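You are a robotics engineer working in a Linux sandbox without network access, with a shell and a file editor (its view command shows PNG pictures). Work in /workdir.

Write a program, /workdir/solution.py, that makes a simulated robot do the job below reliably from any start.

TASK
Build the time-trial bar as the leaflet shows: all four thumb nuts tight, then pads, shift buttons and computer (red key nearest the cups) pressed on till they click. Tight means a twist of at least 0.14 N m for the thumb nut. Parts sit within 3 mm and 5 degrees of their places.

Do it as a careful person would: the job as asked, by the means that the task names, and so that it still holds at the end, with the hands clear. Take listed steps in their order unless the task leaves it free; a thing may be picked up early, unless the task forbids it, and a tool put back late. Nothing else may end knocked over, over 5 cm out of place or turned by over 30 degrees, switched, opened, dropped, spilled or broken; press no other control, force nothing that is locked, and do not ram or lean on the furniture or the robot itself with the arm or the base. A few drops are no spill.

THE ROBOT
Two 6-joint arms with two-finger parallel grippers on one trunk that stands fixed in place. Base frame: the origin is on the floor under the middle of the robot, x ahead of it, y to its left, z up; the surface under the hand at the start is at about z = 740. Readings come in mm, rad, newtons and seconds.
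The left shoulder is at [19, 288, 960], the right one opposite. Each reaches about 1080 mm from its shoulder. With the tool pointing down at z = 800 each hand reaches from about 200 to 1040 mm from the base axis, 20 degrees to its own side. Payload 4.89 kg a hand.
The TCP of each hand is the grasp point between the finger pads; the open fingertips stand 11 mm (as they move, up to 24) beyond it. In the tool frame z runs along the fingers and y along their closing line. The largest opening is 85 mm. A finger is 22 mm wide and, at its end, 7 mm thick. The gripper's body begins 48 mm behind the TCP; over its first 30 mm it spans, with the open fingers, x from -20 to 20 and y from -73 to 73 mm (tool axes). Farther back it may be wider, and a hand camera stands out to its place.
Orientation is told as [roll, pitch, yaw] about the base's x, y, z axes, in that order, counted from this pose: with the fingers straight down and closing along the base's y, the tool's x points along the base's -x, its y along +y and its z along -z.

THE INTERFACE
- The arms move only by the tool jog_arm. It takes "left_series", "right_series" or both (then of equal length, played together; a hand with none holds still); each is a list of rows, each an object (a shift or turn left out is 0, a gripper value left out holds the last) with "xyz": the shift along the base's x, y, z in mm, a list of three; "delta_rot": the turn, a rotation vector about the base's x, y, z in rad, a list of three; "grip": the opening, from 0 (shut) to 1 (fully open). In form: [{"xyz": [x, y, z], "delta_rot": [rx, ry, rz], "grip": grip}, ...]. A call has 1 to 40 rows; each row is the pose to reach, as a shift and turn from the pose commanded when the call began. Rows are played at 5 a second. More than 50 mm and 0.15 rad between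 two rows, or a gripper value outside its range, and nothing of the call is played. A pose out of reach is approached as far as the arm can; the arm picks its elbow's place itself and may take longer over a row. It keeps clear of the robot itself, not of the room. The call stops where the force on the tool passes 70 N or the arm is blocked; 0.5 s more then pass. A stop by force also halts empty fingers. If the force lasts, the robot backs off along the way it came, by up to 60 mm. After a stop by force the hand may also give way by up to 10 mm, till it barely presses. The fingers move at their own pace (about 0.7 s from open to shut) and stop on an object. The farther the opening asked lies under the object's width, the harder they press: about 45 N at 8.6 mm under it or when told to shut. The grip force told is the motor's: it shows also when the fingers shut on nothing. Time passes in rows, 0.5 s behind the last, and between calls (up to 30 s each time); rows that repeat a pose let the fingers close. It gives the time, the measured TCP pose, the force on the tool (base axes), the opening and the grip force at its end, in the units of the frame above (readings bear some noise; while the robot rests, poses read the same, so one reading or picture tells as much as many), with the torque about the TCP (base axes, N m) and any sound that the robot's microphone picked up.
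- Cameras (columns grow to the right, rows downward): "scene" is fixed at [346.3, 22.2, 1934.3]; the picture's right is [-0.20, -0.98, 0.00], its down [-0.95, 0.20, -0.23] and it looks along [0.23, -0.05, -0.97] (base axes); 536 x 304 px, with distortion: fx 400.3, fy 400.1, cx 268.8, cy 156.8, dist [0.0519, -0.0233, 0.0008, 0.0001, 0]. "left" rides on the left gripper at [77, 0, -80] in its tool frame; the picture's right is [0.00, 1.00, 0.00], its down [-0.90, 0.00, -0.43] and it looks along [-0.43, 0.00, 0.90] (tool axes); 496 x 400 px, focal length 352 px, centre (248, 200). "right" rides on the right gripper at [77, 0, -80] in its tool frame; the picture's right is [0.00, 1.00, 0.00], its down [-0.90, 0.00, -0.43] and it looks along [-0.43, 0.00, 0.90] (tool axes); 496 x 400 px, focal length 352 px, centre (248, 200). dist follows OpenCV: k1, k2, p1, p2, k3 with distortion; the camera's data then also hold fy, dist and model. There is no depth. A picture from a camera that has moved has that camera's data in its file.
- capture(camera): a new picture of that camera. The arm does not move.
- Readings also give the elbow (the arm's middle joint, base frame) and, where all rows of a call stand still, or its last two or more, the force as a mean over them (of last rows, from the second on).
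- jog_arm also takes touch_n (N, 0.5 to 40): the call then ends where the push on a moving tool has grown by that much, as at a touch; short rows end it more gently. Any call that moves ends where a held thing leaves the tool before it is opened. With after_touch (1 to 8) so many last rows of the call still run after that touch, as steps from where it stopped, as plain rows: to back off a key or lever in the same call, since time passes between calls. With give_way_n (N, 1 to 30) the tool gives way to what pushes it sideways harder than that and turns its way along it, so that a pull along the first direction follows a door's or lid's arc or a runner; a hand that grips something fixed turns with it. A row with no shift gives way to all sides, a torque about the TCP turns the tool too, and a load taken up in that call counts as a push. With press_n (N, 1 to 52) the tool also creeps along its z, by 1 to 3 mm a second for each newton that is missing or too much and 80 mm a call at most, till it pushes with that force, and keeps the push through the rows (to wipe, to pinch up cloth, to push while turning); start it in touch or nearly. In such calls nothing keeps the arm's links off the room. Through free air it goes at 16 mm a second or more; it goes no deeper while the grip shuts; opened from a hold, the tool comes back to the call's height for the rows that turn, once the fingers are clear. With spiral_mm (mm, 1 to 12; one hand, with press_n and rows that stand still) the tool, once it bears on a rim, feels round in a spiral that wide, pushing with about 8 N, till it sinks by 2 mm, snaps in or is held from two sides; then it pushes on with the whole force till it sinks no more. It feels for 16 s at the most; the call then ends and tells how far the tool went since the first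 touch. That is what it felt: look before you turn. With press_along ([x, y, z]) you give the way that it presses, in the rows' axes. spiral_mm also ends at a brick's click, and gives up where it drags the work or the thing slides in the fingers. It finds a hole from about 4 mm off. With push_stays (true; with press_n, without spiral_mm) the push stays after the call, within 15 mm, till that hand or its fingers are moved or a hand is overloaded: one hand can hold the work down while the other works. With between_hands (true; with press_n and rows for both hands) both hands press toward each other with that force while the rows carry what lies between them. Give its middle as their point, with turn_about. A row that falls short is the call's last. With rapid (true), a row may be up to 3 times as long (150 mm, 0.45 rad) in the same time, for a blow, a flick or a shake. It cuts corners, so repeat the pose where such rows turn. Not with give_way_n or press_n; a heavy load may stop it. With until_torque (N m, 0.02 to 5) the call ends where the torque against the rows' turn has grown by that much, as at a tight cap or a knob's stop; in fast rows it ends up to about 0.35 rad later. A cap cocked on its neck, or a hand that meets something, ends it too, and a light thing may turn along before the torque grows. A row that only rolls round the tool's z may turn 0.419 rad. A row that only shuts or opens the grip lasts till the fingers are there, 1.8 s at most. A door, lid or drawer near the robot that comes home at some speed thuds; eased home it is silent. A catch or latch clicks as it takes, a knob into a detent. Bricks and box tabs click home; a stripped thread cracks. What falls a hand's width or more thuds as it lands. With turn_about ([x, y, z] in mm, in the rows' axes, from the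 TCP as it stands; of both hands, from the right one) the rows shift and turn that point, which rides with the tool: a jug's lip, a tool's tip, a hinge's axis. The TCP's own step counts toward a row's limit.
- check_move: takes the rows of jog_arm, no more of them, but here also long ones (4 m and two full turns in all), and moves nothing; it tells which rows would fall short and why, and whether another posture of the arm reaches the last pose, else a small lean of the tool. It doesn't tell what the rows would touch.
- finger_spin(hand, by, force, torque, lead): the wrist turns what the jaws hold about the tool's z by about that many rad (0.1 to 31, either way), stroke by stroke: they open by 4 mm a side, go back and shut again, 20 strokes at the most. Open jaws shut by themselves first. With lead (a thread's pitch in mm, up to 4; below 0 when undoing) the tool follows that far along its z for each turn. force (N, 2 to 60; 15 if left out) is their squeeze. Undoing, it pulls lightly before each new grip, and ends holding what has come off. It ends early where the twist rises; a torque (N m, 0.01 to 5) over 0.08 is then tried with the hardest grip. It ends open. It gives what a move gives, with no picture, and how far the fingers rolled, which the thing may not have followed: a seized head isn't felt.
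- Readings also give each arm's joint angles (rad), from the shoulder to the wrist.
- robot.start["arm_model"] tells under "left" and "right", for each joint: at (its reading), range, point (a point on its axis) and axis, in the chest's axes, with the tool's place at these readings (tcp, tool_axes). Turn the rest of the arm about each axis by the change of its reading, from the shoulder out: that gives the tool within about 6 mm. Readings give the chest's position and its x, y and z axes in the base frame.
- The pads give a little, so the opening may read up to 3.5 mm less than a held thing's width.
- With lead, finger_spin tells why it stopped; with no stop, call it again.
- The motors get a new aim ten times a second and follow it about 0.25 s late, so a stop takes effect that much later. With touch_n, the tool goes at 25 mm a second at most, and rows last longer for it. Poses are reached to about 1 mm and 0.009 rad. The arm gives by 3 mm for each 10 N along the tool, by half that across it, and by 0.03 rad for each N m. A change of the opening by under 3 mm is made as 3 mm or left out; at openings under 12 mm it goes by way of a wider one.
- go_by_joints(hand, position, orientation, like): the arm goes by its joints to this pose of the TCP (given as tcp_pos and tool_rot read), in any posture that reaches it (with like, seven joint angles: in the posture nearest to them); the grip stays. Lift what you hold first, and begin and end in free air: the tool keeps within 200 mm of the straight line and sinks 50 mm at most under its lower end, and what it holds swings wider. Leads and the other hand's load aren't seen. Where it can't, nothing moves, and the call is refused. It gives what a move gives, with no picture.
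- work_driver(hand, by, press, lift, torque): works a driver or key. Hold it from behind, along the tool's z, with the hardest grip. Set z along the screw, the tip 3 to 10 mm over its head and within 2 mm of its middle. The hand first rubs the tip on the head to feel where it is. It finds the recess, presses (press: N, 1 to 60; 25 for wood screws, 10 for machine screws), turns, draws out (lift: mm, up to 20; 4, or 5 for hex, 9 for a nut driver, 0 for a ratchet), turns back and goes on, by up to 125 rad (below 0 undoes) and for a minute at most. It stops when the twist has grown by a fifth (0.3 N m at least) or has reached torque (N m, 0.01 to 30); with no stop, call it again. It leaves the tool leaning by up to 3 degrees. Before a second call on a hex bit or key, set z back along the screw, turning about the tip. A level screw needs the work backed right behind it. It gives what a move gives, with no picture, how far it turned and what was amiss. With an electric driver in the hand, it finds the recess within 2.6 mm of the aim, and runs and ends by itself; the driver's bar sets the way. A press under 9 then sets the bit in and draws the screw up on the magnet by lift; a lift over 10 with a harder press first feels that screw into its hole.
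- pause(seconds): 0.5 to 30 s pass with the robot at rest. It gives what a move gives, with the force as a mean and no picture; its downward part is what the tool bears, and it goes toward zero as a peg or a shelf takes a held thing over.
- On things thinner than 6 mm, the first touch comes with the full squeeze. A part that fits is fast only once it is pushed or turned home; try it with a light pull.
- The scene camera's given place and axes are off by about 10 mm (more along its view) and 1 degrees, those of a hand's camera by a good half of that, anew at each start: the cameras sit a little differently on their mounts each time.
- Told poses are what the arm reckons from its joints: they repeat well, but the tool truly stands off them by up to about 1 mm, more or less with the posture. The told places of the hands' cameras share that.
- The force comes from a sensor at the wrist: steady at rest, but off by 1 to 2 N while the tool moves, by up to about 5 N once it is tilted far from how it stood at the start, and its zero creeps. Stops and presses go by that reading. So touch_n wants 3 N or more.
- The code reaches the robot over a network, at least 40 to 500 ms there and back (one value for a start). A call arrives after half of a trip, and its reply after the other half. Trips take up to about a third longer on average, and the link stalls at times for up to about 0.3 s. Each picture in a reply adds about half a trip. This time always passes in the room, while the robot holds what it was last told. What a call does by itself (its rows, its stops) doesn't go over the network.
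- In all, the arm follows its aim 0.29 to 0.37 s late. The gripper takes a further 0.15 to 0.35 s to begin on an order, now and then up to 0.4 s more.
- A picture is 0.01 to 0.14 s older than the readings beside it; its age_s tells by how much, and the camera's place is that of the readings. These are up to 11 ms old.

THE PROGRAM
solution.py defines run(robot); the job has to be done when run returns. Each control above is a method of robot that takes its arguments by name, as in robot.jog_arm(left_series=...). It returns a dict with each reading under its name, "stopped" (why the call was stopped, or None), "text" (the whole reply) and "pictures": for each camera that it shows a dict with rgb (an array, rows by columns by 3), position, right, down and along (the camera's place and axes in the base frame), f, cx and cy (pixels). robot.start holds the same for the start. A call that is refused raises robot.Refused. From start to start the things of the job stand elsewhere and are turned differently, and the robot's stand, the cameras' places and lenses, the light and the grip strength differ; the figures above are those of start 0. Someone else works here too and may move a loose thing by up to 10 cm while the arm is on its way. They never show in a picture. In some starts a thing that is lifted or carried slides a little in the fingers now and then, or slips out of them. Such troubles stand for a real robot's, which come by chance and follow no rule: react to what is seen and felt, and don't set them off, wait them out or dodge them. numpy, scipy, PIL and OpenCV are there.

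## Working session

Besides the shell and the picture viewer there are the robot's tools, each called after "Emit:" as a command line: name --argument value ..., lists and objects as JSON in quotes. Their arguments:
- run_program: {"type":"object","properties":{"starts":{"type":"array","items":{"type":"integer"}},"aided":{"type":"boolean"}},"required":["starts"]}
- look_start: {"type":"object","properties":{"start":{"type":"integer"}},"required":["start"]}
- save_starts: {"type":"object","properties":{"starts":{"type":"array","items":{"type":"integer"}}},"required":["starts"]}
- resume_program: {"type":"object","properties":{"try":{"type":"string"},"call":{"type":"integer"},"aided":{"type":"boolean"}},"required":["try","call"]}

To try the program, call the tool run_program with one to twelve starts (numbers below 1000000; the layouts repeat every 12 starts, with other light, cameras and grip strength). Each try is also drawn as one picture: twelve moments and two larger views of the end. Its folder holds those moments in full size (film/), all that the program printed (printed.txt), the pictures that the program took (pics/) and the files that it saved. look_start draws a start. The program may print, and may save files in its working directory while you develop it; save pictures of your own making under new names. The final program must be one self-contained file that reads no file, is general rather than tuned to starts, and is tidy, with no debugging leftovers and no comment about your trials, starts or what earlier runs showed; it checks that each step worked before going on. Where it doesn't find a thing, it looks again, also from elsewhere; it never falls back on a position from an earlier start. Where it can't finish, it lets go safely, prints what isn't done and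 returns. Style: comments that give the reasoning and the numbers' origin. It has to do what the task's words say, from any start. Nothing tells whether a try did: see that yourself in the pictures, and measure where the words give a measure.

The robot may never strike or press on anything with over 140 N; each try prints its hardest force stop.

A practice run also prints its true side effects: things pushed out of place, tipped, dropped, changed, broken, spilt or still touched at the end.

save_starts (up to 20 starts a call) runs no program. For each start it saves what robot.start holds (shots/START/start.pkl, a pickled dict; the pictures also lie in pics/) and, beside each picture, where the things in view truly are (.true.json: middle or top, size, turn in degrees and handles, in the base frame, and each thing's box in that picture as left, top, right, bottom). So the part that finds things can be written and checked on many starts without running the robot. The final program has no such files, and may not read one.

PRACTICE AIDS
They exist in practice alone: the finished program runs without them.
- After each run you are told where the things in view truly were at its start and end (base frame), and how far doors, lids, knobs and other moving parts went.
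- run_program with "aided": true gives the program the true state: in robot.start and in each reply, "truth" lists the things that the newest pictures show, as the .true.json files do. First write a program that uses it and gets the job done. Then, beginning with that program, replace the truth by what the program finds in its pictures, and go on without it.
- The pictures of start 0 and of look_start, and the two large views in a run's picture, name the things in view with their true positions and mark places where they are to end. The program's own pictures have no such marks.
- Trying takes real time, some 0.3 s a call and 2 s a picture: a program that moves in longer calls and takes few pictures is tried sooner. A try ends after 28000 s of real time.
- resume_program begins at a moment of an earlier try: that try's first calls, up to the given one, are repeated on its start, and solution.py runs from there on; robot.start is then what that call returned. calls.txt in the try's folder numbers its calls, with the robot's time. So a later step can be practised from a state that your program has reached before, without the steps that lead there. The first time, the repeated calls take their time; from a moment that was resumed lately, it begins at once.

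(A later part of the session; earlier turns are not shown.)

View /workdir/runs/025_start30/film.png

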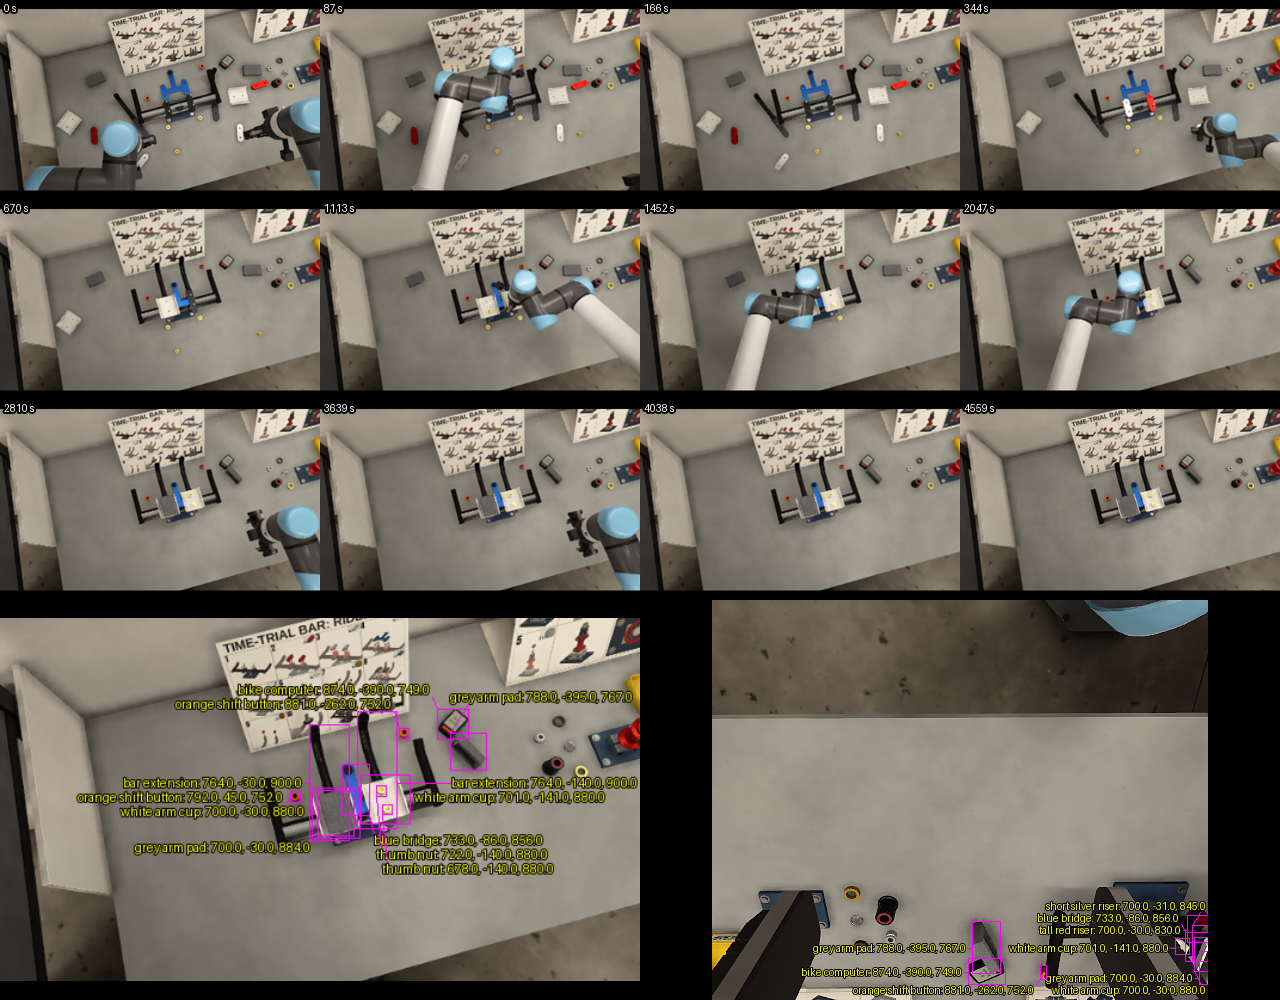

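```bash
cd /workdir && grep -n "detour\|TROUBLE" runs/025_start30/log.txt | sed -n 1,60p | cut -c1-90 | awk 'NR>14 && NR<36'; grep -n "" runs/025_start30/calls.txt | sed -n '/^9[0-9][0-9]:/p' | head -0; head -c 600 runs/025_start30/calls.txt | tail -2; awk '{print $4}' runs/025_start30/calls.txt | sort | uniq -c; grep -h "check_move" -r runs/0*/calls.txt | head -2; grep -l check_move *.py
```

```text
319:[751 2403s]   TROUBLE no pad is to be found [784.12  25.41 935.27] [-179.85    0.13   
320:[766 2434s]   detour 4
321:[789 2490s]   detour 5
325:[815 2573s]   TROUBLE no pad is to be found [784.6   25.22 935.3 ] [-180.      0.07   
326:[830 2605s]   detour 4
327:[853 2659s]   detour 4
331:[878 2736s]   TROUBLE no pad is to be found [784.74  25.64 935.06] [-179.89   -0.1    
332:[893 2767s]   detour 4
333:[894 2776s]   detour 4
334:[895 2778s]   detour 4
335:[896 2781s]   detour 4
336:[897 2784s]   detour 4
337:[912 2825s]   detour 5
341:[938 2908s]   TROUBLE no pad is to be found [784.35  25.28 935.54] [-179.89    0.18   
342:[953 2940s]   detour 4
343:[975 2989s]   detour 5
347:[1001 3071s]   TROUBLE no pad is to be found [784.47  24.57 934.73] [-179.98    0.02  
348:[1016 3102s]   detour 4
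349:[1039 3155s]   detour 4
353:[1064 3231s]   TROUBLE no pad is to be found [784.1   24.49 934.7 ] [-179.77    0.15  
354:[1079 3263s]   detour 5
34 66.2 s jog_arm
3    558 capture
     12 finger_spin
   1003 jog_arm
45 42.4 s check_move
61 132.6 s check_move
```

```bash
cd /workdir; wc -l src/*.py; cat dev.py; cat ed.py; cat lg.sh; ls runs | tail -20
```

```text
   250 src/a_geom.py
   215 src/b_models.py
   227 src/c_vision.py
   173 src/d_arm.py
   180 src/e_find.py
   239 src/f_plan.py
   132 src/g_scene.py
   209 src/h_look.py
   558 src/i_build.py
  2183 total
import pickle,time,glob,os
for _f in sorted(glob.glob('/workdir/src/*.py')): exec(compile(open(_f).read(),_f,'exec'))
np.set_printoptions(precision=2,suppress=True,linewidth=160)
rad=np.radians;deg=np.degrees
def fmt(T): return f"{T[:3,3].round(2)} {deg(Rotation.from_matrix(T[:3,:3]).as_euler('xyz')).round(2)}"
def overlay(v,items,sc=2,crop=False,g=.7,flip=True):
    im=cv2.resize((255*(v.rgb[:,:,::-1]/255.)**g).astype(np.uint8),None,fx=sc,fy=sc,interpolation=cv2.INTER_CUBIC);al=[]
    for sh,T in items:
        idx,_=sh.edges_seen(apply(inv(T),v.camera[:3,3]));uv=(v.project(apply(T,sh.points[idx]))+.5)*sc-.5;al.append(uv)
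        for a in uv:
            if abs(a).max()<1e4: cv2.circle(im,(int(a[0]*8),int(a[1]*8)),6,(0,255,0),-1,cv2.LINE_AA,3)
    if crop:
        uv=np.vstack(al);lo=np.maximum(uv.min(0)-30,0).astype(int);hi=(uv.max(0)+30).astype(int);im=im[lo[1]:hi[1],lo[0]:hi[0]]
    return np.ascontiguousarray(im[::-1,::-1]) if flip else im
def stack(rows,f='/workdir/v/a.png'):
    R=[]
    for r in rows:
        H=max(i.shape[0] for i in r);R.append(np.hstack([cv2.copyMakeBorder(i,0,H-i.shape[0],0,4,0) for i in r]))
    W=max(i.shape[1] for i in R);cv2.imwrite(f,np.vstack([cv2.copyMakeBorder(i,0,4,0,W-i.shape[1],0) for i in R]))
def sheet(ims,cols,f='/workdir/v/a.png'): stack([ims[i:i+cols] for i in range(0,len(ims),cols)],f)
def truth_pose(t):
    kind={'tall red riser':'red riser','short silver riser':'silver riser','blue bridge':'bridge','bar extension':'extension','white arm cup':'cup','thumb nut':'thumb nut','grey arm pad':'pad','orange shift button':'shift button','bike computer':'computer'}.get(t['name'])
    if kind is None: return None,None
    T=flat(*t['centre'][:2],740,rad(t['yaw']+90))@pose(({'bridge':-33,'extension':-62}.get(kind,0),0,0))
    return kind,T
def toolat(x,y,z,yaw=0,pitch=0): return pose((x,y,z),Rotation.from_euler('xyz',(0,-pitch,yaw)).as_matrix()@DOWN)
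class FakeArm:
    def __init__(s): s.gap=85;s.camera_error=np.eye(4)

KIND={k.name:k for k in KINDS}
SHAPES={k.name:k.shape for k in KINDS}

_T0=time.time();_R=[None]
class Rec:
    def __init__(s,r): s.r=r;s.start=r.start;s.n=0;s.Refused=r.Refused;s.t=0;_R[0]=s
    def __getattr__(s,k):
        def f(**kw):
            s.n+=1;o=getattr(s.r,k)(**kw);s.t=o.get('time',s.t);return o
        return f
def _f(x):
    if isinstance(x,np.ndarray) and x.shape==(4,4): return fmt(x)
    if isinstance(x,(float,np.floating)): return f'{x:.2f}'
    if isinstance(x,Hold): return f'hold{np.round(x.centre).tolist()}'
    if isinstance(x,tuple): return ' '.join(map(_f,x))
    return str(x)[:110]
def note(*a):
    line=(f'[{_R[0].n} {_R[0].t:.0f}s] ' if _R[0] else '')+' '.join(map(_f,a))
    if _R[0]: open('log.txt','a').write(line+'\n')
    else: print(line)
def keep(view,items,tag):
    if _R[0]: cv2.imwrite(f'k{_R[0].n:04d}_{tag}.jpg',overlay(view,items,sc=1.5))
def state(b):
    sc=b.scene
    return dict(model=b.arms[0].robot.start['arm_model'],chest={k:b.arms[0].robot.start[k] for k in('chest position','chest axes')},lens=[a.lens for a in b.arms],stand=[a.stand for a in b.arms],err=[a.camera_error for a in b.arms],bias=[a.tcp_bias for a in b.arms],
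      parts=[(p.pose,None if p.seat is None else [i for i,s in enumerate(p.kind.seats) if s is p.seat][0],p.last) for p in sc.parts],leaflets=[T for _,T in sc.leaflets],walls=[b.corners for b,_ in sc.walls],clutter=[b.corners for b,_ in sc.clutter],low=sc.low,high=sc.high,
      parked={a.name:[s.corners for s in bd.solids] for a,(bd,_) in sc.parked.items()},busy=b.busy and b.busy.name)
def checkpoint(b):
    import resource;note("  rss",resource.getrusage(0).ru_maxrss//1024)
    if _R[0]: pickle.dump(state(b),open(f'cp{_R[0].n}.pkl','wb'))
def restore(b,s):
    sc=b.scene;I=np.eye(4)
    for a,S,e in zip(b.arms,s['stand'],s['err']): a.stand=S;a.camera_error=e
    for a,e in zip(b.arms,s.get('bias',())): a.tcp_bias=e;a.aim=a.tool
    for p,(T,i,last) in zip(sc.parts,s['parts']): p.pose=T;p.seat=None if i is None else p.kind.seats[i];p.last=last
    sc.leaflets=[(LEAFLET,T) for T in s['leaflets']];sc.walls=[(Body([c]),I) for c in s['walls']];sc.clutter=[(Body([c]),I) for c in s['clutter']];sc.low=s['low'];sc.high=s['high']
    for a in b.arms:
        if a.name in s.get('parked',{}): sc.parked[a]=(Body(s['parked'][a.name]),I)
        if s.get('busy')==a.name: b.busy=a
def resumed(robot,f):
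    s=pickle.load(open(f,'rb'));r=Rec(robot);r.start=dict(robot.start);r.start['arm_model']=s['model'];r.start.update(s['chest']);r.start['pictures']=dict(zip(('left','right'),s['lens']));r.n=int(f.split('cp')[-1][:-4])
    return r,s
def main(robot):
    if 'left' in (robot.start.get('pictures') or {}) and 'scene' in robot.start['pictures']: return run(Rec(robot))
    r,s=resumed(robot,'/workdir/'+open('/workdir/resume.txt').read().strip())
    def survey(b): restore(b,s)
    Builder.survey=survey
    run(r)
def sub(f, old, new):
    f='/workdir/src/'+f
    s=open(f).read()
    assert s.count(old)==1, (f, old, s.count(old))
    open(f,'w').write(s.replace(old,new))
def between(f, a, b, new):
    f='/workdir/src/'+f
    s=open(f).read()
    assert s.count(a)==1, (f,a,s.count(a))
    i=s.index(a); j=s.index(b,i+1) if b else len(s)
    open(f,'w').write(s[:i]+new+s[j:])
#!/bin/bash
# compact view of a run's log
grep -E "TROUBLE|SLID|DROPPED|MOVED|drag|confirm|press|spin|felt|set aside|stand (l|r)" runs/$1/log.txt | sed 's/stopped in row [0-9]* ([a-z]* hand)://; s/; the commanded.*//; s/the twist at the wrist rose.*/TW/' | cut -c1-190
020_start35
021_start25
022_start31
023_start13
024_start24
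024_start25
024_start27
024_start29
024_start30
024_start31
024_start32
024_start35
024_start38
024_start40
024_start45
024_start46
025_start29
025_start30
025_start31
025_start35
```

```bash
cd /workdir; cat src/a_geom.py src/b_models.py
```

```text
import dataclasses
import functools
import itertools
from typing import NamedTuple

import cv2
import numpy as np
from scipy import ndimage
from scipy.spatial import ConvexHull
from scipy.spatial.transform import Rotation


# ---------------------------------------------------------------------------------------------
# Poses: 4 x 4 matrices, mm and rad
# ---------------------------------------------------------------------------------------------

def pose(at=(0, 0, 0), turn=(0, 0, 0)):
    """The pose with this origin and this rotation (a rotation vector or a matrix)."""
    m = np.eye(4)
    m[:3, :3] = turn if np.ndim(turn) == 2 else Rotation.from_rotvec(turn).as_matrix()
    m[:3, 3] = at
    return m


def flat(x, y, z, yaw=0.0):
    return pose((x, y, z), (0, 0, yaw))


def inv(m):
    return pose(-m[:3, :3].T @ m[:3, 3], m[:3, :3].T)


def squared(m):
    """The pose with its axes made square again; rounding errors grow fast in repeated products."""
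    return pose(m[:3, 3], Rotation.from_matrix(m[:3, :3]).as_matrix())


def apply(m, points):
    return np.asarray(points, float) @ m[:3, :3].T + m[:3, 3]


def shifted(m, by):
    return pose(m[:3, 3] + by, m[:3, :3])


def at_height(m, z):
    return pose((*m[:2, 3], z), m[:3, :3])


def turn_between(a, b):
    """The rotation vector, in the parent's axes, that takes pose a's axes to b's."""
    return Rotation.from_matrix(b[:3, :3] @ a[:3, :3].T).as_rotvec()


def gap_between(a, b):
    """Distance and angle between two poses."""
    return norm(b[:3, 3] - a[:3, 3]), norm(turn_between(a, b))


def close(a, b, mm, rad):
    distance, angle = gap_between(a, b)
    return distance < mm and angle < rad


def blend(a, b, s):
    return pose(a[:3, 3] + s * (b[:3, 3] - a[:3, 3]),
                Rotation.from_rotvec(s * turn_between(a, b)).as_matrix() @ a[:3, :3])


def steps(a, b, mm, rad):
    """Poses from just after a to b, at most so far apart."""
    distance, angle = gap_between(a, b)
    n = int(max(distance / mm, angle / rad)) + 1
    return [blend(a, b, (k + 1) / n) for k in range(n)]


def yaw_of(m):
    return np.arctan2(m[1, 0], m[0, 0])


def tilt_of(m):
    return np.arccos(np.clip(m[2, 2], -1, 1))


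def wrap(angle):
    return (angle + np.pi) % (2 * np.pi) - np.pi


def norm(v):
    return np.linalg.norm(v, axis=-1)


def unit(v):
    v = np.asarray(v, float)
    return v / np.maximum(norm(v), 1e-9)[..., None]


def grid(*axes):
    return np.array(list(itertools.product(*axes)), float)


def within(columns, low, high):
    """Indices of the points, given as rows of x, y and z, that lie in a box."""
    x, y, z = columns
    return np.flatnonzero((x > low[0]) & (x < high[0]) & (y > low[1]) & (y < high[1]) & (z > low[2]) & (z < high[2]))


# ---------------------------------------------------------------------------------------------
# Shapes: unions of convex solids. One description serves for seeing and for keeping clear.
# ---------------------------------------------------------------------------------------------

def circle(radius, x=0.0, y=0.0, n=24):
    a = (np.arange(n) + 0.5) * 2 * np.pi / n
    return np.c_[x + radius * np.cos(a), y + radius * np.sin(a)]


def rounded(length, width, radius, x=0.0, y=0.0):
    """Outline of a rectangle with round corners; a stadium where the radius is half the width."""
    ring = circle(radius)
    return ring + np.sign(ring) * [length / 2 - radius, width / 2 - radius] + [x, y]


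def level(outline, z):
    return np.c_[outline, np.full(len(outline), z)]


def prism(outline, z0, z1):
    return np.r_[level(outline, z0), level(outline, z1)]


def box(xs, ys, zs):
    return grid(xs, ys, zs)


def tube(a, b, radius):
    """A round bar between two points of one x-z plane."""
    along = unit(np.subtract(b, a))
    ring = circle(radius) @ np.array([[0, 1, 0], np.cross(along, [0, 1, 0])])
    return np.r_[ring + a, ring + b]


class Solid:
    """The convex hull of some points."""

    def __init__(self, points):
        self.hull = ConvexHull(points)
        self.corners = self.hull.points[self.hull.vertices]
        self.planes = np.unique(self.hull.equations.round(5), axis=0)
        self.low, self.high = self.corners.min(0), self.corners.max(0)

    def edges(self):
        """Each edge's ends and the normals of the two faces that meet there."""
        hull = self.hull
        for i, (triangle, neighbours) in enumerate(zip(hull.simplices, hull.neighbors)):
            for k, j in enumerate(neighbours):
                if j > i and hull.equations[i, :3] @ hull.equations[j, :3] < 0.9999:
                    yield *hull.points[np.delete(triangle, k)], hull.equations[i, :3], hull.equations[j, :3]

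    def distance(self, points):
        """Distance from the solid: negative inside, and never overstated."""
        return (self.planes[:, :3] @ points.T + self.planes[:, 3:]).max(0)

    def hides(self, points, eye, grow):
        """Whether the solid, grown by so many mm, lies between each point and the eye."""
        start = points @ self.planes[:, :3].T + self.planes[:, 3] - grow
        end = self.planes[:, :3] @ eye + self.planes[:, 3] - grow
        with np.errstate(divide="ignore", invalid="ignore"):
            cut = start / (start - end)
        enter = np.where(start > 0, np.where(end > 0, np.inf, cut), 0).max(1)
        return enter < np.where(end > 0, cut, 1).min(1)


class Body:
    """A union of solids."""

    def __init__(self, solids):
        self.solids = [Solid(s) for s in solids]
        self.corners = np.vstack([s.corners for s in self.solids])
        self.bounds = grid(*zip(self.corners.min(0), self.corners.max(0)))

    def inside(self):
        """Some points spread through the body."""
        points = np.random.default_rng(0).uniform(self.bounds[0], self.bounds[-1], (5000, 3))
        return points[self.distance(points, 1.0) < -1][:40]

    def skin(self, spacing):
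        """Points all over the surface, about this far apart."""
        points = [self.corners]
        for triangle in np.vstack([s.hull.points[s.hull.simplices] for s in self.solids]):
            n = int(norm(triangle - np.roll(triangle, 1, 0)).max() / spacing) + 1
            i, j = np.tril_indices(n + 1)
            points.append(np.c_[n - i, i - j, j] / n @ triangle)
        points = np.vstack(points)
        first = np.unique(np.round(points / spacing), axis=0, return_index=True)[1]
        return points[first]

    def distance(self, points, up_to):
        found, columns = np.full(len(points), float(up_to)), points.T.copy()
        for s in self.solids:
            near = within(columns, s.low - up_to, s.high + up_to)
            if len(near):
                found[near] = np.minimum(found[near], s.distance(points[near]))
        return found

    def hides(self, points, eye, grow):
        hidden = np.zeros(len(points), bool)
        rays = unit(points - eye)
        for s in self.solids:
            to_middle = (s.low + s.high) / 2 - eye
            near = ~hidden & (norm(np.cross(rays, to_middle)) < norm(s.high - s.low) / 2 + 2 * abs(grow))
            if near.any():
                hidden[near] = s.hides(points[near], eye, grow)
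        return hidden


class Shape(Body):
    """A body with points along its edges and marks: closed lines on level faces, such as holes."""

    def __init__(self, solids, marks=(), spacing=3.0, painted=None, tolerance=0.6):
        super().__init__(solids)
        self.tolerance = tolerance                                      # mm that its true edges may lie off
        self.painted = self.inside if painted is None else painted      # where its colour is looked for
        up = np.array([0.0, 0, 1])
        lines = [(*edge, edge[2] @ edge[3] < 0.87, False) for s in self.solids for edge in s.edges()]
        for mark in marks:
            facing = up if mark[0, 2] > 0 else -up
            lines += [(a, b, facing, facing, True, True) for a, b in zip(mark, np.roll(mark, 1, 0))]
        rows = []
        for a, b, one, other, sharp, is_mark in lines:
            length = norm(b - a)
            n = max(1, round(length / spacing))
            rows += [[*(a + (b - a) * (k + 0.5) / n), *(b - a) / length, *one, *other, sharp, is_mark, length / n]
                     for k in range(n)]
        rows = np.array(rows)
        # An edge whose outside lies in or against a neighbouring solid is no edge of the whole.
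        outside = rows[:, :3] + 0.6 * unit(rows[:, 6:9] + rows[:, 9:12])
        joined = self.distance(outside, 1.0) < 0.05
        for face in (rows[:, 6:9], rows[:, 9:12]):
            joined |= self.distance(rows[:, :3] + 0.3 * face, 1.0) < 0.05
        rows = rows[~joined | (rows[:, 13] > 0)]
        self.points, self.tangents, self.faces = rows[:, :3], rows[:, 3:6], (rows[:, 6:9], rows[:, 9:12])
        self.sharp, self.is_mark, self.lengths = rows[:, 12] > 0, rows[:, 13] > 0, rows[:, 14]

    def edges_seen(self, eye):
        """Indices of the edge points that show from this eye, and which of them are outline."""
        front = [np.einsum("ij,ij->i", eye - self.points, face) > 0 for face in self.faces]
        index = np.flatnonzero((front[0] != front[1]) | (self.sharp & front[0]))
        index = index[~self.hides(self.points[index], eye, -0.15)]
        return index, (front[0] != front[1])[index]


# ---------------------------------------------------------------------------------------------
# The kit. Sizes in mm, measured on the parts. Each part's origin is the middle of its underside
# (between its holes, if it has any); x points forward as the part sits on the bar.
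# ---------------------------------------------------------------------------------------------

TABLE_Z = 740.0
STUD_X, STUD_Y, STUD_TOP = 22.0, 55.0, 144.0    # four M6 studs
LEAFLET_WIDTH = 420.0
PUCK_X, SOCKET_X = 92.0, 172.0                  # the computer's mount; an extension's open tip


def holes(z, ys=(0,)):
    return [level(circle(3.3, x, y, 16), z) for x in (-STUD_X, STUD_X) for y in ys]


def stand_shape():
    wing = [(-27, 66), (-13.5, 75.5), (13.5, 75.5), (24.3, 66), (13.5, 56.7), (-13.5, 56.7)]
    solids = [box((-49.7, 49.7), (-69.7, 69.7), (0, 10)), prism(circle(14.2), 10, 43), prism(circle(20), 43, 74.5),
              [(x, y, z) for x, z in wing for y in (-186, 186)]]
    for side in (-1, 1):
        y = 186 * side
        solids += [prism(rounded(84, 28, 14, 0, STUD_Y * side), 60.3, 80),
                   tube((-30, y, 66), (105, y, 66), 12), tube((105, y, 66), (135, y, 80), 12)]
        for end in (-1, 1):
            solids += [prism(circle(3, STUD_X * end, STUD_Y * side, 16), 80, STUD_TOP),
                       prism(circle(9, 38 * end, 58 * side), 10, 11.5)]
    return Shape(solids, spacing=4.0)


def riser_shape(height):
    return Shape([prism(rounded(84, 28, 14), 0, height)], holes(height) + holes(0))


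def bridge_shape():
    lobes = [prism(rounded(84, 28, 14, 0, y), 0, 8) for y in (-STUD_Y, STUD_Y)]
    return Shape(lobes + [box((-12.7, 12.7), (-STUD_Y, STUD_Y), (0, 8)), box((0, PUCK_X), (-11.8, 11.8), (0, 8)),
                          prism(circle(16, PUCK_X), 0, 8), prism(circle(11, PUCK_X), 8, 12)],
                 holes(8, (-STUD_Y, STUD_Y)) + holes(0, (-STUD_Y, STUD_Y)))


def extension_shape():
    return Shape([prism(rounded(122, 28, 14, 1), 0, 12), tube((50, 0, 11.5), (128, 0, 11.5), 10.7),
                  tube((128, 0, 11.5), (168, 0, 39.3), 10.7), prism(circle(11.5, SOCKET_X), 47, 88)],
                 holes(12) + holes(0) + [level(circle(8.6, SOCKET_X), 88)])


def cup_shape():
    # Pairs of outer and inner (y, z) along the half profile: foot, knee and rim of the wall.
    profile = [[(29.5, 0), (29, 4)], [(39, 7.5), (36.4, 9.6)], [(42, 19.2), (38.9, 19.8)]]
    strips = [[(side * y, z) for side in (-1, 1) for y, z in profile[0]]]
    strips += [[(side * y, z) for y, z in a + b] for side in (-1, 1) for a, b in zip(profile, profile[1:])]
    return Shape([[(x, y, z) for x in (-45, 45) for y, z in strip] for strip in strips], holes(4) + holes(0))


def nut_shape():
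    return Shape([prism(circle(10), 0, 12)], [level(circle(3.5, n=16), z) for z in (0, 12)])


def pad_shape():
    # Its edges are rounded and hardly stand out from its shadow.
    return Shape([np.r_[prism(rounded(88, 54, 3), 1.5, 19), prism(rounded(85, 51, 3), 0, 20.5)]], tolerance=1.2)


def button_shape():
    head = np.r_[prism(circle(11.6), 9, 20), level(circle(9.7), 22)]
    return Shape([prism(circle(7.5), 0, 9), head], [level(circle(6), 22.3)])


def computer_shape():
    def patch(x0, x1, y):
        return level(np.array([(x0, -y), (x1, -y), (x1, y), (x0, y)]), 18.2)
    # Only the red key, at the back, tells which way round it lies.
    return Shape([prism(rounded(68, 46, 7.5), 0, 18)], [patch(-17, 29, 18), patch(-29, -22, 13)],
                 painted=grid((-26.5, -24.5), (-9, -4.5, 0, 4.5, 9), (18,)))


def leaflet_shape():
    """A board that leans back over a base sheet; the origin is the middle of its lower edge."""
    profile = [(0, 0), (0, 2), (152, 266), (155, 264), (200, 0)]
    return Shape([[(x, y, z) for x, z in profile for y in (-LEAFLET_WIDTH / 2, LEAFLET_WIDTH / 2)]], spacing=12.0)


STAND, LEAFLET = stand_shape(), leaflet_shape()


SHUT = 1.2      # empty fingers read under this opening, and the thinnest wall that they take over it


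class Hold(NamedTuple):
    """A place to pinch a part, in the part's frame."""
    centre: tuple
    axis: tuple             # the fingers close along it
    width: float
    bite: float             # how far the fingertips reach past the centre
    seats: bool = False     # whether the part can go onto its seat in this hold

    def fits(self, gap):
        """The pads give, so the opening reads up to 3.5 mm under the width."""
        return max(self.width - 4, SHUT) < gap < self.width + 2.5


def across(xs, z, width, bite, y=0.0):
    """Holds across a part that runs along x, the best first."""
    return [Hold((x, y, z), (0, 1, 0), width, bite) for x in xs]


def around(x, z, width, bite):
    """Holds on a round part."""
    return [Hold((x, 0, z), (-np.sin(a), np.cos(a), 0), width, bite) for a in np.radians(range(0, 180, 30))]


def seating(holds):
    return [hold._replace(seats=True) for hold in holds]


def cup_holds(xs):
    """A cup is as wide as the open hand, so it is taken by one wall, which leans out by 14.4 degrees."""
    return [Hold((x, side * 39.1, 15), unit((0, side, -0.257)), 3, 4) for x in xs for side in (1, -1)]


@dataclasses.dataclass(eq=False)
class Kind:
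    """One sort of part. Seats and heights are in the stand's frame."""
    name: str
    shape: Shape
    colour: str
    symmetry: int               # in how many turns about its z it looks alike
    seats: list
    holds: list
    fastening: str = "stack"
    entry: float = STUD_TOP     # the height of its underside where it meets studs, socket or rim
    proud: float = 3.0          # how far over its seat it may stop, once it is in, under a light push
    lean: float = 0.25          # rad that the fingers may lean as they seat it
    sides: tuple = ()           # the other sides that it may come to lie on when it is dropped

    def __post_init__(self):
        self.skin = self.shape.skin(5.0)
        self.radius = norm(self.shape.corners[:, :2]).max()
        self.hover = max(self.entry, STUD_TOP) + 22
        # It lies on the face of its hull that a plumb line from its middle meets.
        planes, middle = Solid(self.shape.corners).planes, np.r_[self.shape.inside.mean(0), 1]
        self.tumbles = [self.lying(planes[np.argmax(planes[:, :3] @ side / -(planes @ middle)), :3]) for side in self.sides]

    def lying(self, down):
        """Its pose on the plane z = 0 with this direction of its own pointing down."""
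        axis = np.cross(down, (0, 0, -1)) if norm(down[:2]) > 1e-3 else (0, 1, 0)
        turned = pose(turn=np.arccos(np.clip(-down[2], -1, 1)) * unit(axis))
        return shifted(turned, (0, 0, -apply(turned, self.shape.corners)[:, 2].min()))

    def alike(self, where):
        return [where @ flat(0, 0, 0, 2 * np.pi * k / self.symmetry) for k in range(self.symmetry)]


def pair(z, x=0.0):
    return [pose((x, STUD_Y, z)), pose((x, -STUD_Y, z))]


ROUND = 12

# In the order of the leaflet's steps. Each seat lies on top of the part before.
KINDS = [
    Kind("red riser", riser_shape(20), "red", 2, pair(80),
         seating(across((0,), 10, 28, 6)) + across((-25, 25), 10, 28, 6) + [Hold((0, 0, 10), (0, 0, 1), 20, 0)],
         sides=[(0, 1, 0)]),
    Kind("silver riser", riser_shape(10), "silver", 2, pair(100),
         seating(across((0,), 5, 28, 3)) + across((-25, 25), 5, 28, 3)),
    Kind("bridge", bridge_shape(), "blue", 1, [pose((0, 0, 110))],
         seating(across((30, 45), 4, 23.6, 2.5)) + across((60,), 4, 23.6, 2.5) + around(PUCK_X, 4, 32, 2.5)[:1]
         + [hold for y in (-STUD_Y, STUD_Y) for hold in across((28, -28), 4, 28, 2.5, y)]),
    Kind("extension", extension_shape(), "black", 1, pair(118),
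         seating(across((38,), 6, 28, 3.5)) + across((80, 112), 11.5, 21.4, 7) + across((5, -30), 6, 28, 3.5)
         + around(SOCKET_X, 70, 23, 10), proud=4, sides=[(0, 1, 0), (0, -1, 0)]),
    Kind("cup", cup_shape(), "white", 2, pair(130), seating(cup_holds((0,))) + cup_holds((-28, 28))),
    # A nut drops 4.5 mm onto its stud before the thread takes, and is spun about the tool's axis.
    Kind("thumb nut", nut_shape(), "yellow", ROUND, pair(134, -STUD_X) + pair(134, STUD_X),
         seating(around(0, 7, 20, 3.5)), "screw", proud=8, lean=0, sides=[(1, 0, 0)]),
    Kind("pad", pad_shape(), "dark", 2, pair(134),
         seating(across((0,), 15, 53.6, 4)) + across((-25, 25), 12, 53.6, 6), "click", entry=150, proud=13),
    # The extensions' tips may be out of reach for upright fingers.
    Kind("shift button", button_shape(), "orange", ROUND, pair(197, SOCKET_X),
         seating(around(0, 15, 23.2, 4)), "click", entry=206, proud=6, lean=0.65, sides=[(1, 0, 0), (0, 0, 1)]),
    Kind("computer", computer_shape(), "red", 1, [pose((PUCK_X, 0, 118))],
         seating(across((0,), 11, 46, 5)) + across((-15, 15), 11, 46, 5), "click", entry=122, proud=5)]


# ---------------------------------------------------------------------------------------------
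# The hand, in the tool frame
# ---------------------------------------------------------------------------------------------

FULL_GAP = 85.0
DOWN = np.diag([-1.0, 1, -1])                   # the tool's axes at roll = pitch = yaw = 0
CAMERA_MOUNT = pose((76.9, 0, -80.3), unit([(0, 1, 0), (-0.9028, 0, -0.43), (-0.43, 0, 0.9028)]).T)


def tip_reach(gap):
    """How far the fingertips stand beyond the TCP: they swing on 57.5 mm links, from 11 to 24 mm."""
    return np.sqrt(57.5 ** 2 - (gap / 2 - 5.5) ** 2) - 33


def finger_solids(gap):
    """Pad, back and linkage of both fingers."""
    g, t, s = gap / 2, tip_reach(gap), gap / FULL_GAP
    pieces = [(11, [(g, t), (g + 7, t), (g, t - 38), (g + 7, t - 38)]),
              (8, [(g + 7, t - 5), (g + 11.5, t - 8), (g + 14, t - 38), (g + 7, t - 38)]),
              (19, [(g, t - 38), (g + 14, t - 38), (g + 28, t - 42), (g + 32, t - 50),
                    (65 + 8 * s, -58 - 22 * s), (58 + 8 * s, -70 - 22 * s), (8, -75), (8, -62)])]
    return [[(x, side * y, z) for x in (-half, half) for y, z in outline]
            for side in (-1, 1) for half, outline in pieces]


BODY_SOLIDS = [[(x, y, z) for x in (-16, 16) for y, z in grid((-18, 18), (-47,)).tolist() + [(-43, -80), (43, -80), (-38, -100), (38, -100)]],
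               prism(circle(39, n=12), -300, -95),
               [(x, y, z) for y in (-16, 16) for x, z in ((86, -78), (98, -103), (70, -115), (58, -92), (36, -125), (36, -112))]]
```

```bash
cd /workdir; cat src/d_arm.py
```

```text
# ---------------------------------------------------------------------------------------------
# One arm: its reach, its moves, its camera
# ---------------------------------------------------------------------------------------------

ROW_MM, ROW_RAD = 46.0, 0.135       # a little under what one row may take


class Trouble(Exception):
    """A step did not work out; the caller may look again and retry."""


class Arm:
    def __init__(self, robot, name):
        self.robot, self.name = robot, name
        self.side = 1 if name == "left" else -1
        self.reading = robot.start
        self.lens = robot.start["pictures"][name]
        self.heard = ""
        self.camera_error = np.eye(4)       # true camera pose in the frame of the told one
        self.tcp_bias = np.zeros(3)         # the TCP as the camera's pose implies it, less the told TCP
        self.stand = None                   # the stand's pose as this arm sees it; the arms differ by 1 to 3 mm
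        self.latest = None                  # the picture taken since the last move, if any
        self.aim = self.tool                # the commanded pose, which rows count from
        self.random = np.random.default_rng(0)
        self.balks = []                     # tool poses that it failed to get to or to grip at
        model = robot.start["arm_model"][name]
        self.turning = [i for i, axis in enumerate(model["axis"]) if norm(axis) > 0.5]
        chest = pose(robot.start["chest position"], np.array(robot.start["chest axes"]).T)
        self.zero = np.array(model["at"])[self.turning]
        # The model is good to 6 mm only, so the joints keep short of their ends, and the elbow
        # and the wrist well short of straight, where the arm would have to turn fast.
        self.limits = np.array(model["range"])[self.turning] + (0.12, -0.12)
        self.limits[2, 0], self.limits[4] = 0.35, (0.35, np.pi - 0.35)
        self.limits[1, 0] = -0.7            # leaning farther back, the upper arm comes near the trunk
        self.pivots = apply(chest, np.array(model["point"])[self.turning])
        self.axes = unit(np.array(model["axis"])[self.turning]) @ chest[:3, :3].T
        self.home = chest @ pose(model["tcp"], Rotation.from_matrix(np.array(model["tool_axes"]).T).as_matrix())

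    def read(self, key):
        return np.array(self.reading[f"{self.name}_{key}"], float)

    @property
    def tool(self):
        """The measured pose of the TCP, in the frame that this arm's pictures are told in."""
        if self.latest is not None:
            return self.latest.tool
        axes = Rotation.from_euler("xyz", self.read("tool_rot")).as_matrix() @ DOWN
        return pose(self.read("tcp_pos") + self.tcp_bias, axes)

    @property
    def gap(self):
        return float(np.clip(self.read("finger_gap"), 0, FULL_GAP))

    @property
    def joints(self):
        return self.read("joint angles")[self.turning]

    def forward(self, joints):
        """The tool's pose, and a point on and the direction of each joint's axis."""
        turns = Rotation.from_rotvec(self.axes * (joints - self.zero)[:, None]).as_matrix()
        turn, shift, pivots, axes = np.eye(3), np.zeros(3), [], []
        for own, pivot, axis in zip(turns, self.pivots, self.axes):
            pivots.append(turn @ pivot + shift)
            axes.append(turn @ axis)
            turn = turn @ own
            shift = pivots[-1] - turn @ pivot
        return pose(shift, turn) @ self.home, np.array(pivots), np.array(axes)

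    def solve(self, target, near=None):
        """Joint angles for a tool pose, or None if it is out of reach.

        With near, the wrist roll stays continuous with those angles; else it is the least roll.
        """
        joints = (self.zero if near is None else near).copy()
        for _ in range(25):
            tool, pivots, axes = self.forward(joints)
            # The first five joints place the TCP and aim the fingers; the last one only rolls.
            miss = np.r_[target[:3, 3] - tool[:3, 3], 300 * (target[:3, 2] - tool[:3, 2])]
            if norm(miss) < 0.3:
                break
            jacobian = np.c_[np.cross(axes, tool[:3, 3] - pivots), 300 * np.cross(axes, tool[:3, 2])][:5].T
            step = np.linalg.solve(jacobian.T @ jacobian + 30 * np.eye(5), jacobian.T @ miss)
            joints[:5] += step * min(1, 0.5 / abs(step).max())
            joints[2] = max(joints[2], 0.2)
        else:
            return None
        joints[5] += turn_between(tool, target) @ axes[5]
        if near is None:
            joints[5] = wrap(joints[5])
        return joints

    def balks_near(self, tool):
        return sum(close(tool, balk, 10, 0.15) for balk in self.balks)

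    def body(self):
        """The hand and forearm where they are now, as a thing for the other arm to avoid."""
        pivots = self.forward(self.joints)[1]
        cube = 55 * grid((-1, 1), (-1, 1), (-1, 1))
        links = [np.r_[a + cube, b + cube] for a, b in zip(pivots[2:], pivots[3:])]
        return Body([apply(self.tool, s) for s in finger_solids(self.gap) + BODY_SOLIDS] + links), np.eye(4)

    def call(self, control, **arguments):
        try:
            self.reading = getattr(self.robot, control)(**arguments)
        except self.robot.Refused as refusal:
            raise Trouble(f"{control} was refused: {refusal}") from refusal
        self.heard += str(self.reading.get("heard") or "")
        self.latest = None
        self.aim = self.tool
        return self.reading

    def jog(self, rows, **options):
        return self.call("jog_arm", **{f"{self.name}_series": rows}, **options)["stopped"]

    def play(self, poses, **options):
        """Plays poses as rows. Returns why it stopped, or None."""
        for first in range(0, len(poses), 40):
            start, part = self.aim, poses[first:first + 40]
            rows = [{"xyz": (p[:3, 3] - start[:3, 3]).tolist(), "delta_rot": turn_between(start, p).tolist()}
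                    for p in part]
            if self.jog(rows, **options):
                break
            if first + 40 < len(poses) and not close(part[-1], self.tool, 4, 0.03):
                return "it fell short"
            # The tool stops a few tenths of a mm off its aim, by chance. Taking each reading for
            # the aim would add up two such errors; a third of it only mends a lasting offset.
            if close(part[-1], self.tool, 2.5, 0.03) and "press_n" not in options:
                self.aim = blend(part[-1], self.tool, 0.33 if gap_between(start, part[-1])[0] > 1 else 0)
        return self.reading["stopped"]

    def rows_through(self, waypoints, step=ROW_MM):
        return [row for a, b in zip([self.aim, *waypoints], waypoints) for row in steps(a, b, step, ROW_RAD)]

    def travel(self, rows):
        """Plays rows that should meet nothing."""
        stopped = self.play(rows)
        if stopped:
            raise Trouble(f"the {self.name} arm was stopped: {stopped}")
        if gap_between(rows[-1], self.tool)[0] > 8:
            raise Trouble(f"the {self.name} arm fell short")

    def exactly(self, target):
        """Goes to a pose close by, to 0.3 mm across.

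        The arm doesn't act on steps under about 1 mm and ends each move off by chance. So it
        comes in from a little way off, again if need be.
        """
        for _ in range(5):
            self.travel(self.rows_through([shifted(target, (2.5, 2.5, 2.5)) @ pose(turn=(0.02, 0.02, 0.02)), target]))
            if norm((self.tool - target)[:2, 3]) < 0.3 and gap_between(target, self.tool)[1] < 0.006:
                break

    def grip(self, gap):
        aim = self.aim
        self.jog([{"grip": float(np.clip(gap / FULL_GAP, 0, 1))}])
        if close(aim, self.tool, 2.5, 0.03):
            self.aim = aim

    def relax(self, free):
        """Gives way till the force is as in free air. The arm yields by up to 0.3 mm a newton."""
        for _ in range(4):
            push = self.read("force") - free
            if norm(push) < 4:
                break
            self.play(self.rows_through([shifted(self.aim, 0.25 * push)], 5))

    def look(self):
        self.latest = View(self.robot.capture(camera=self.name)["pictures"][self.name], self)
        bias = self.latest.tool[:3, 3] - self.read("tcp_pos")
        self.aim, self.tcp_bias = shifted(self.aim, bias - self.tcp_bias), bias
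        return self.latest
```

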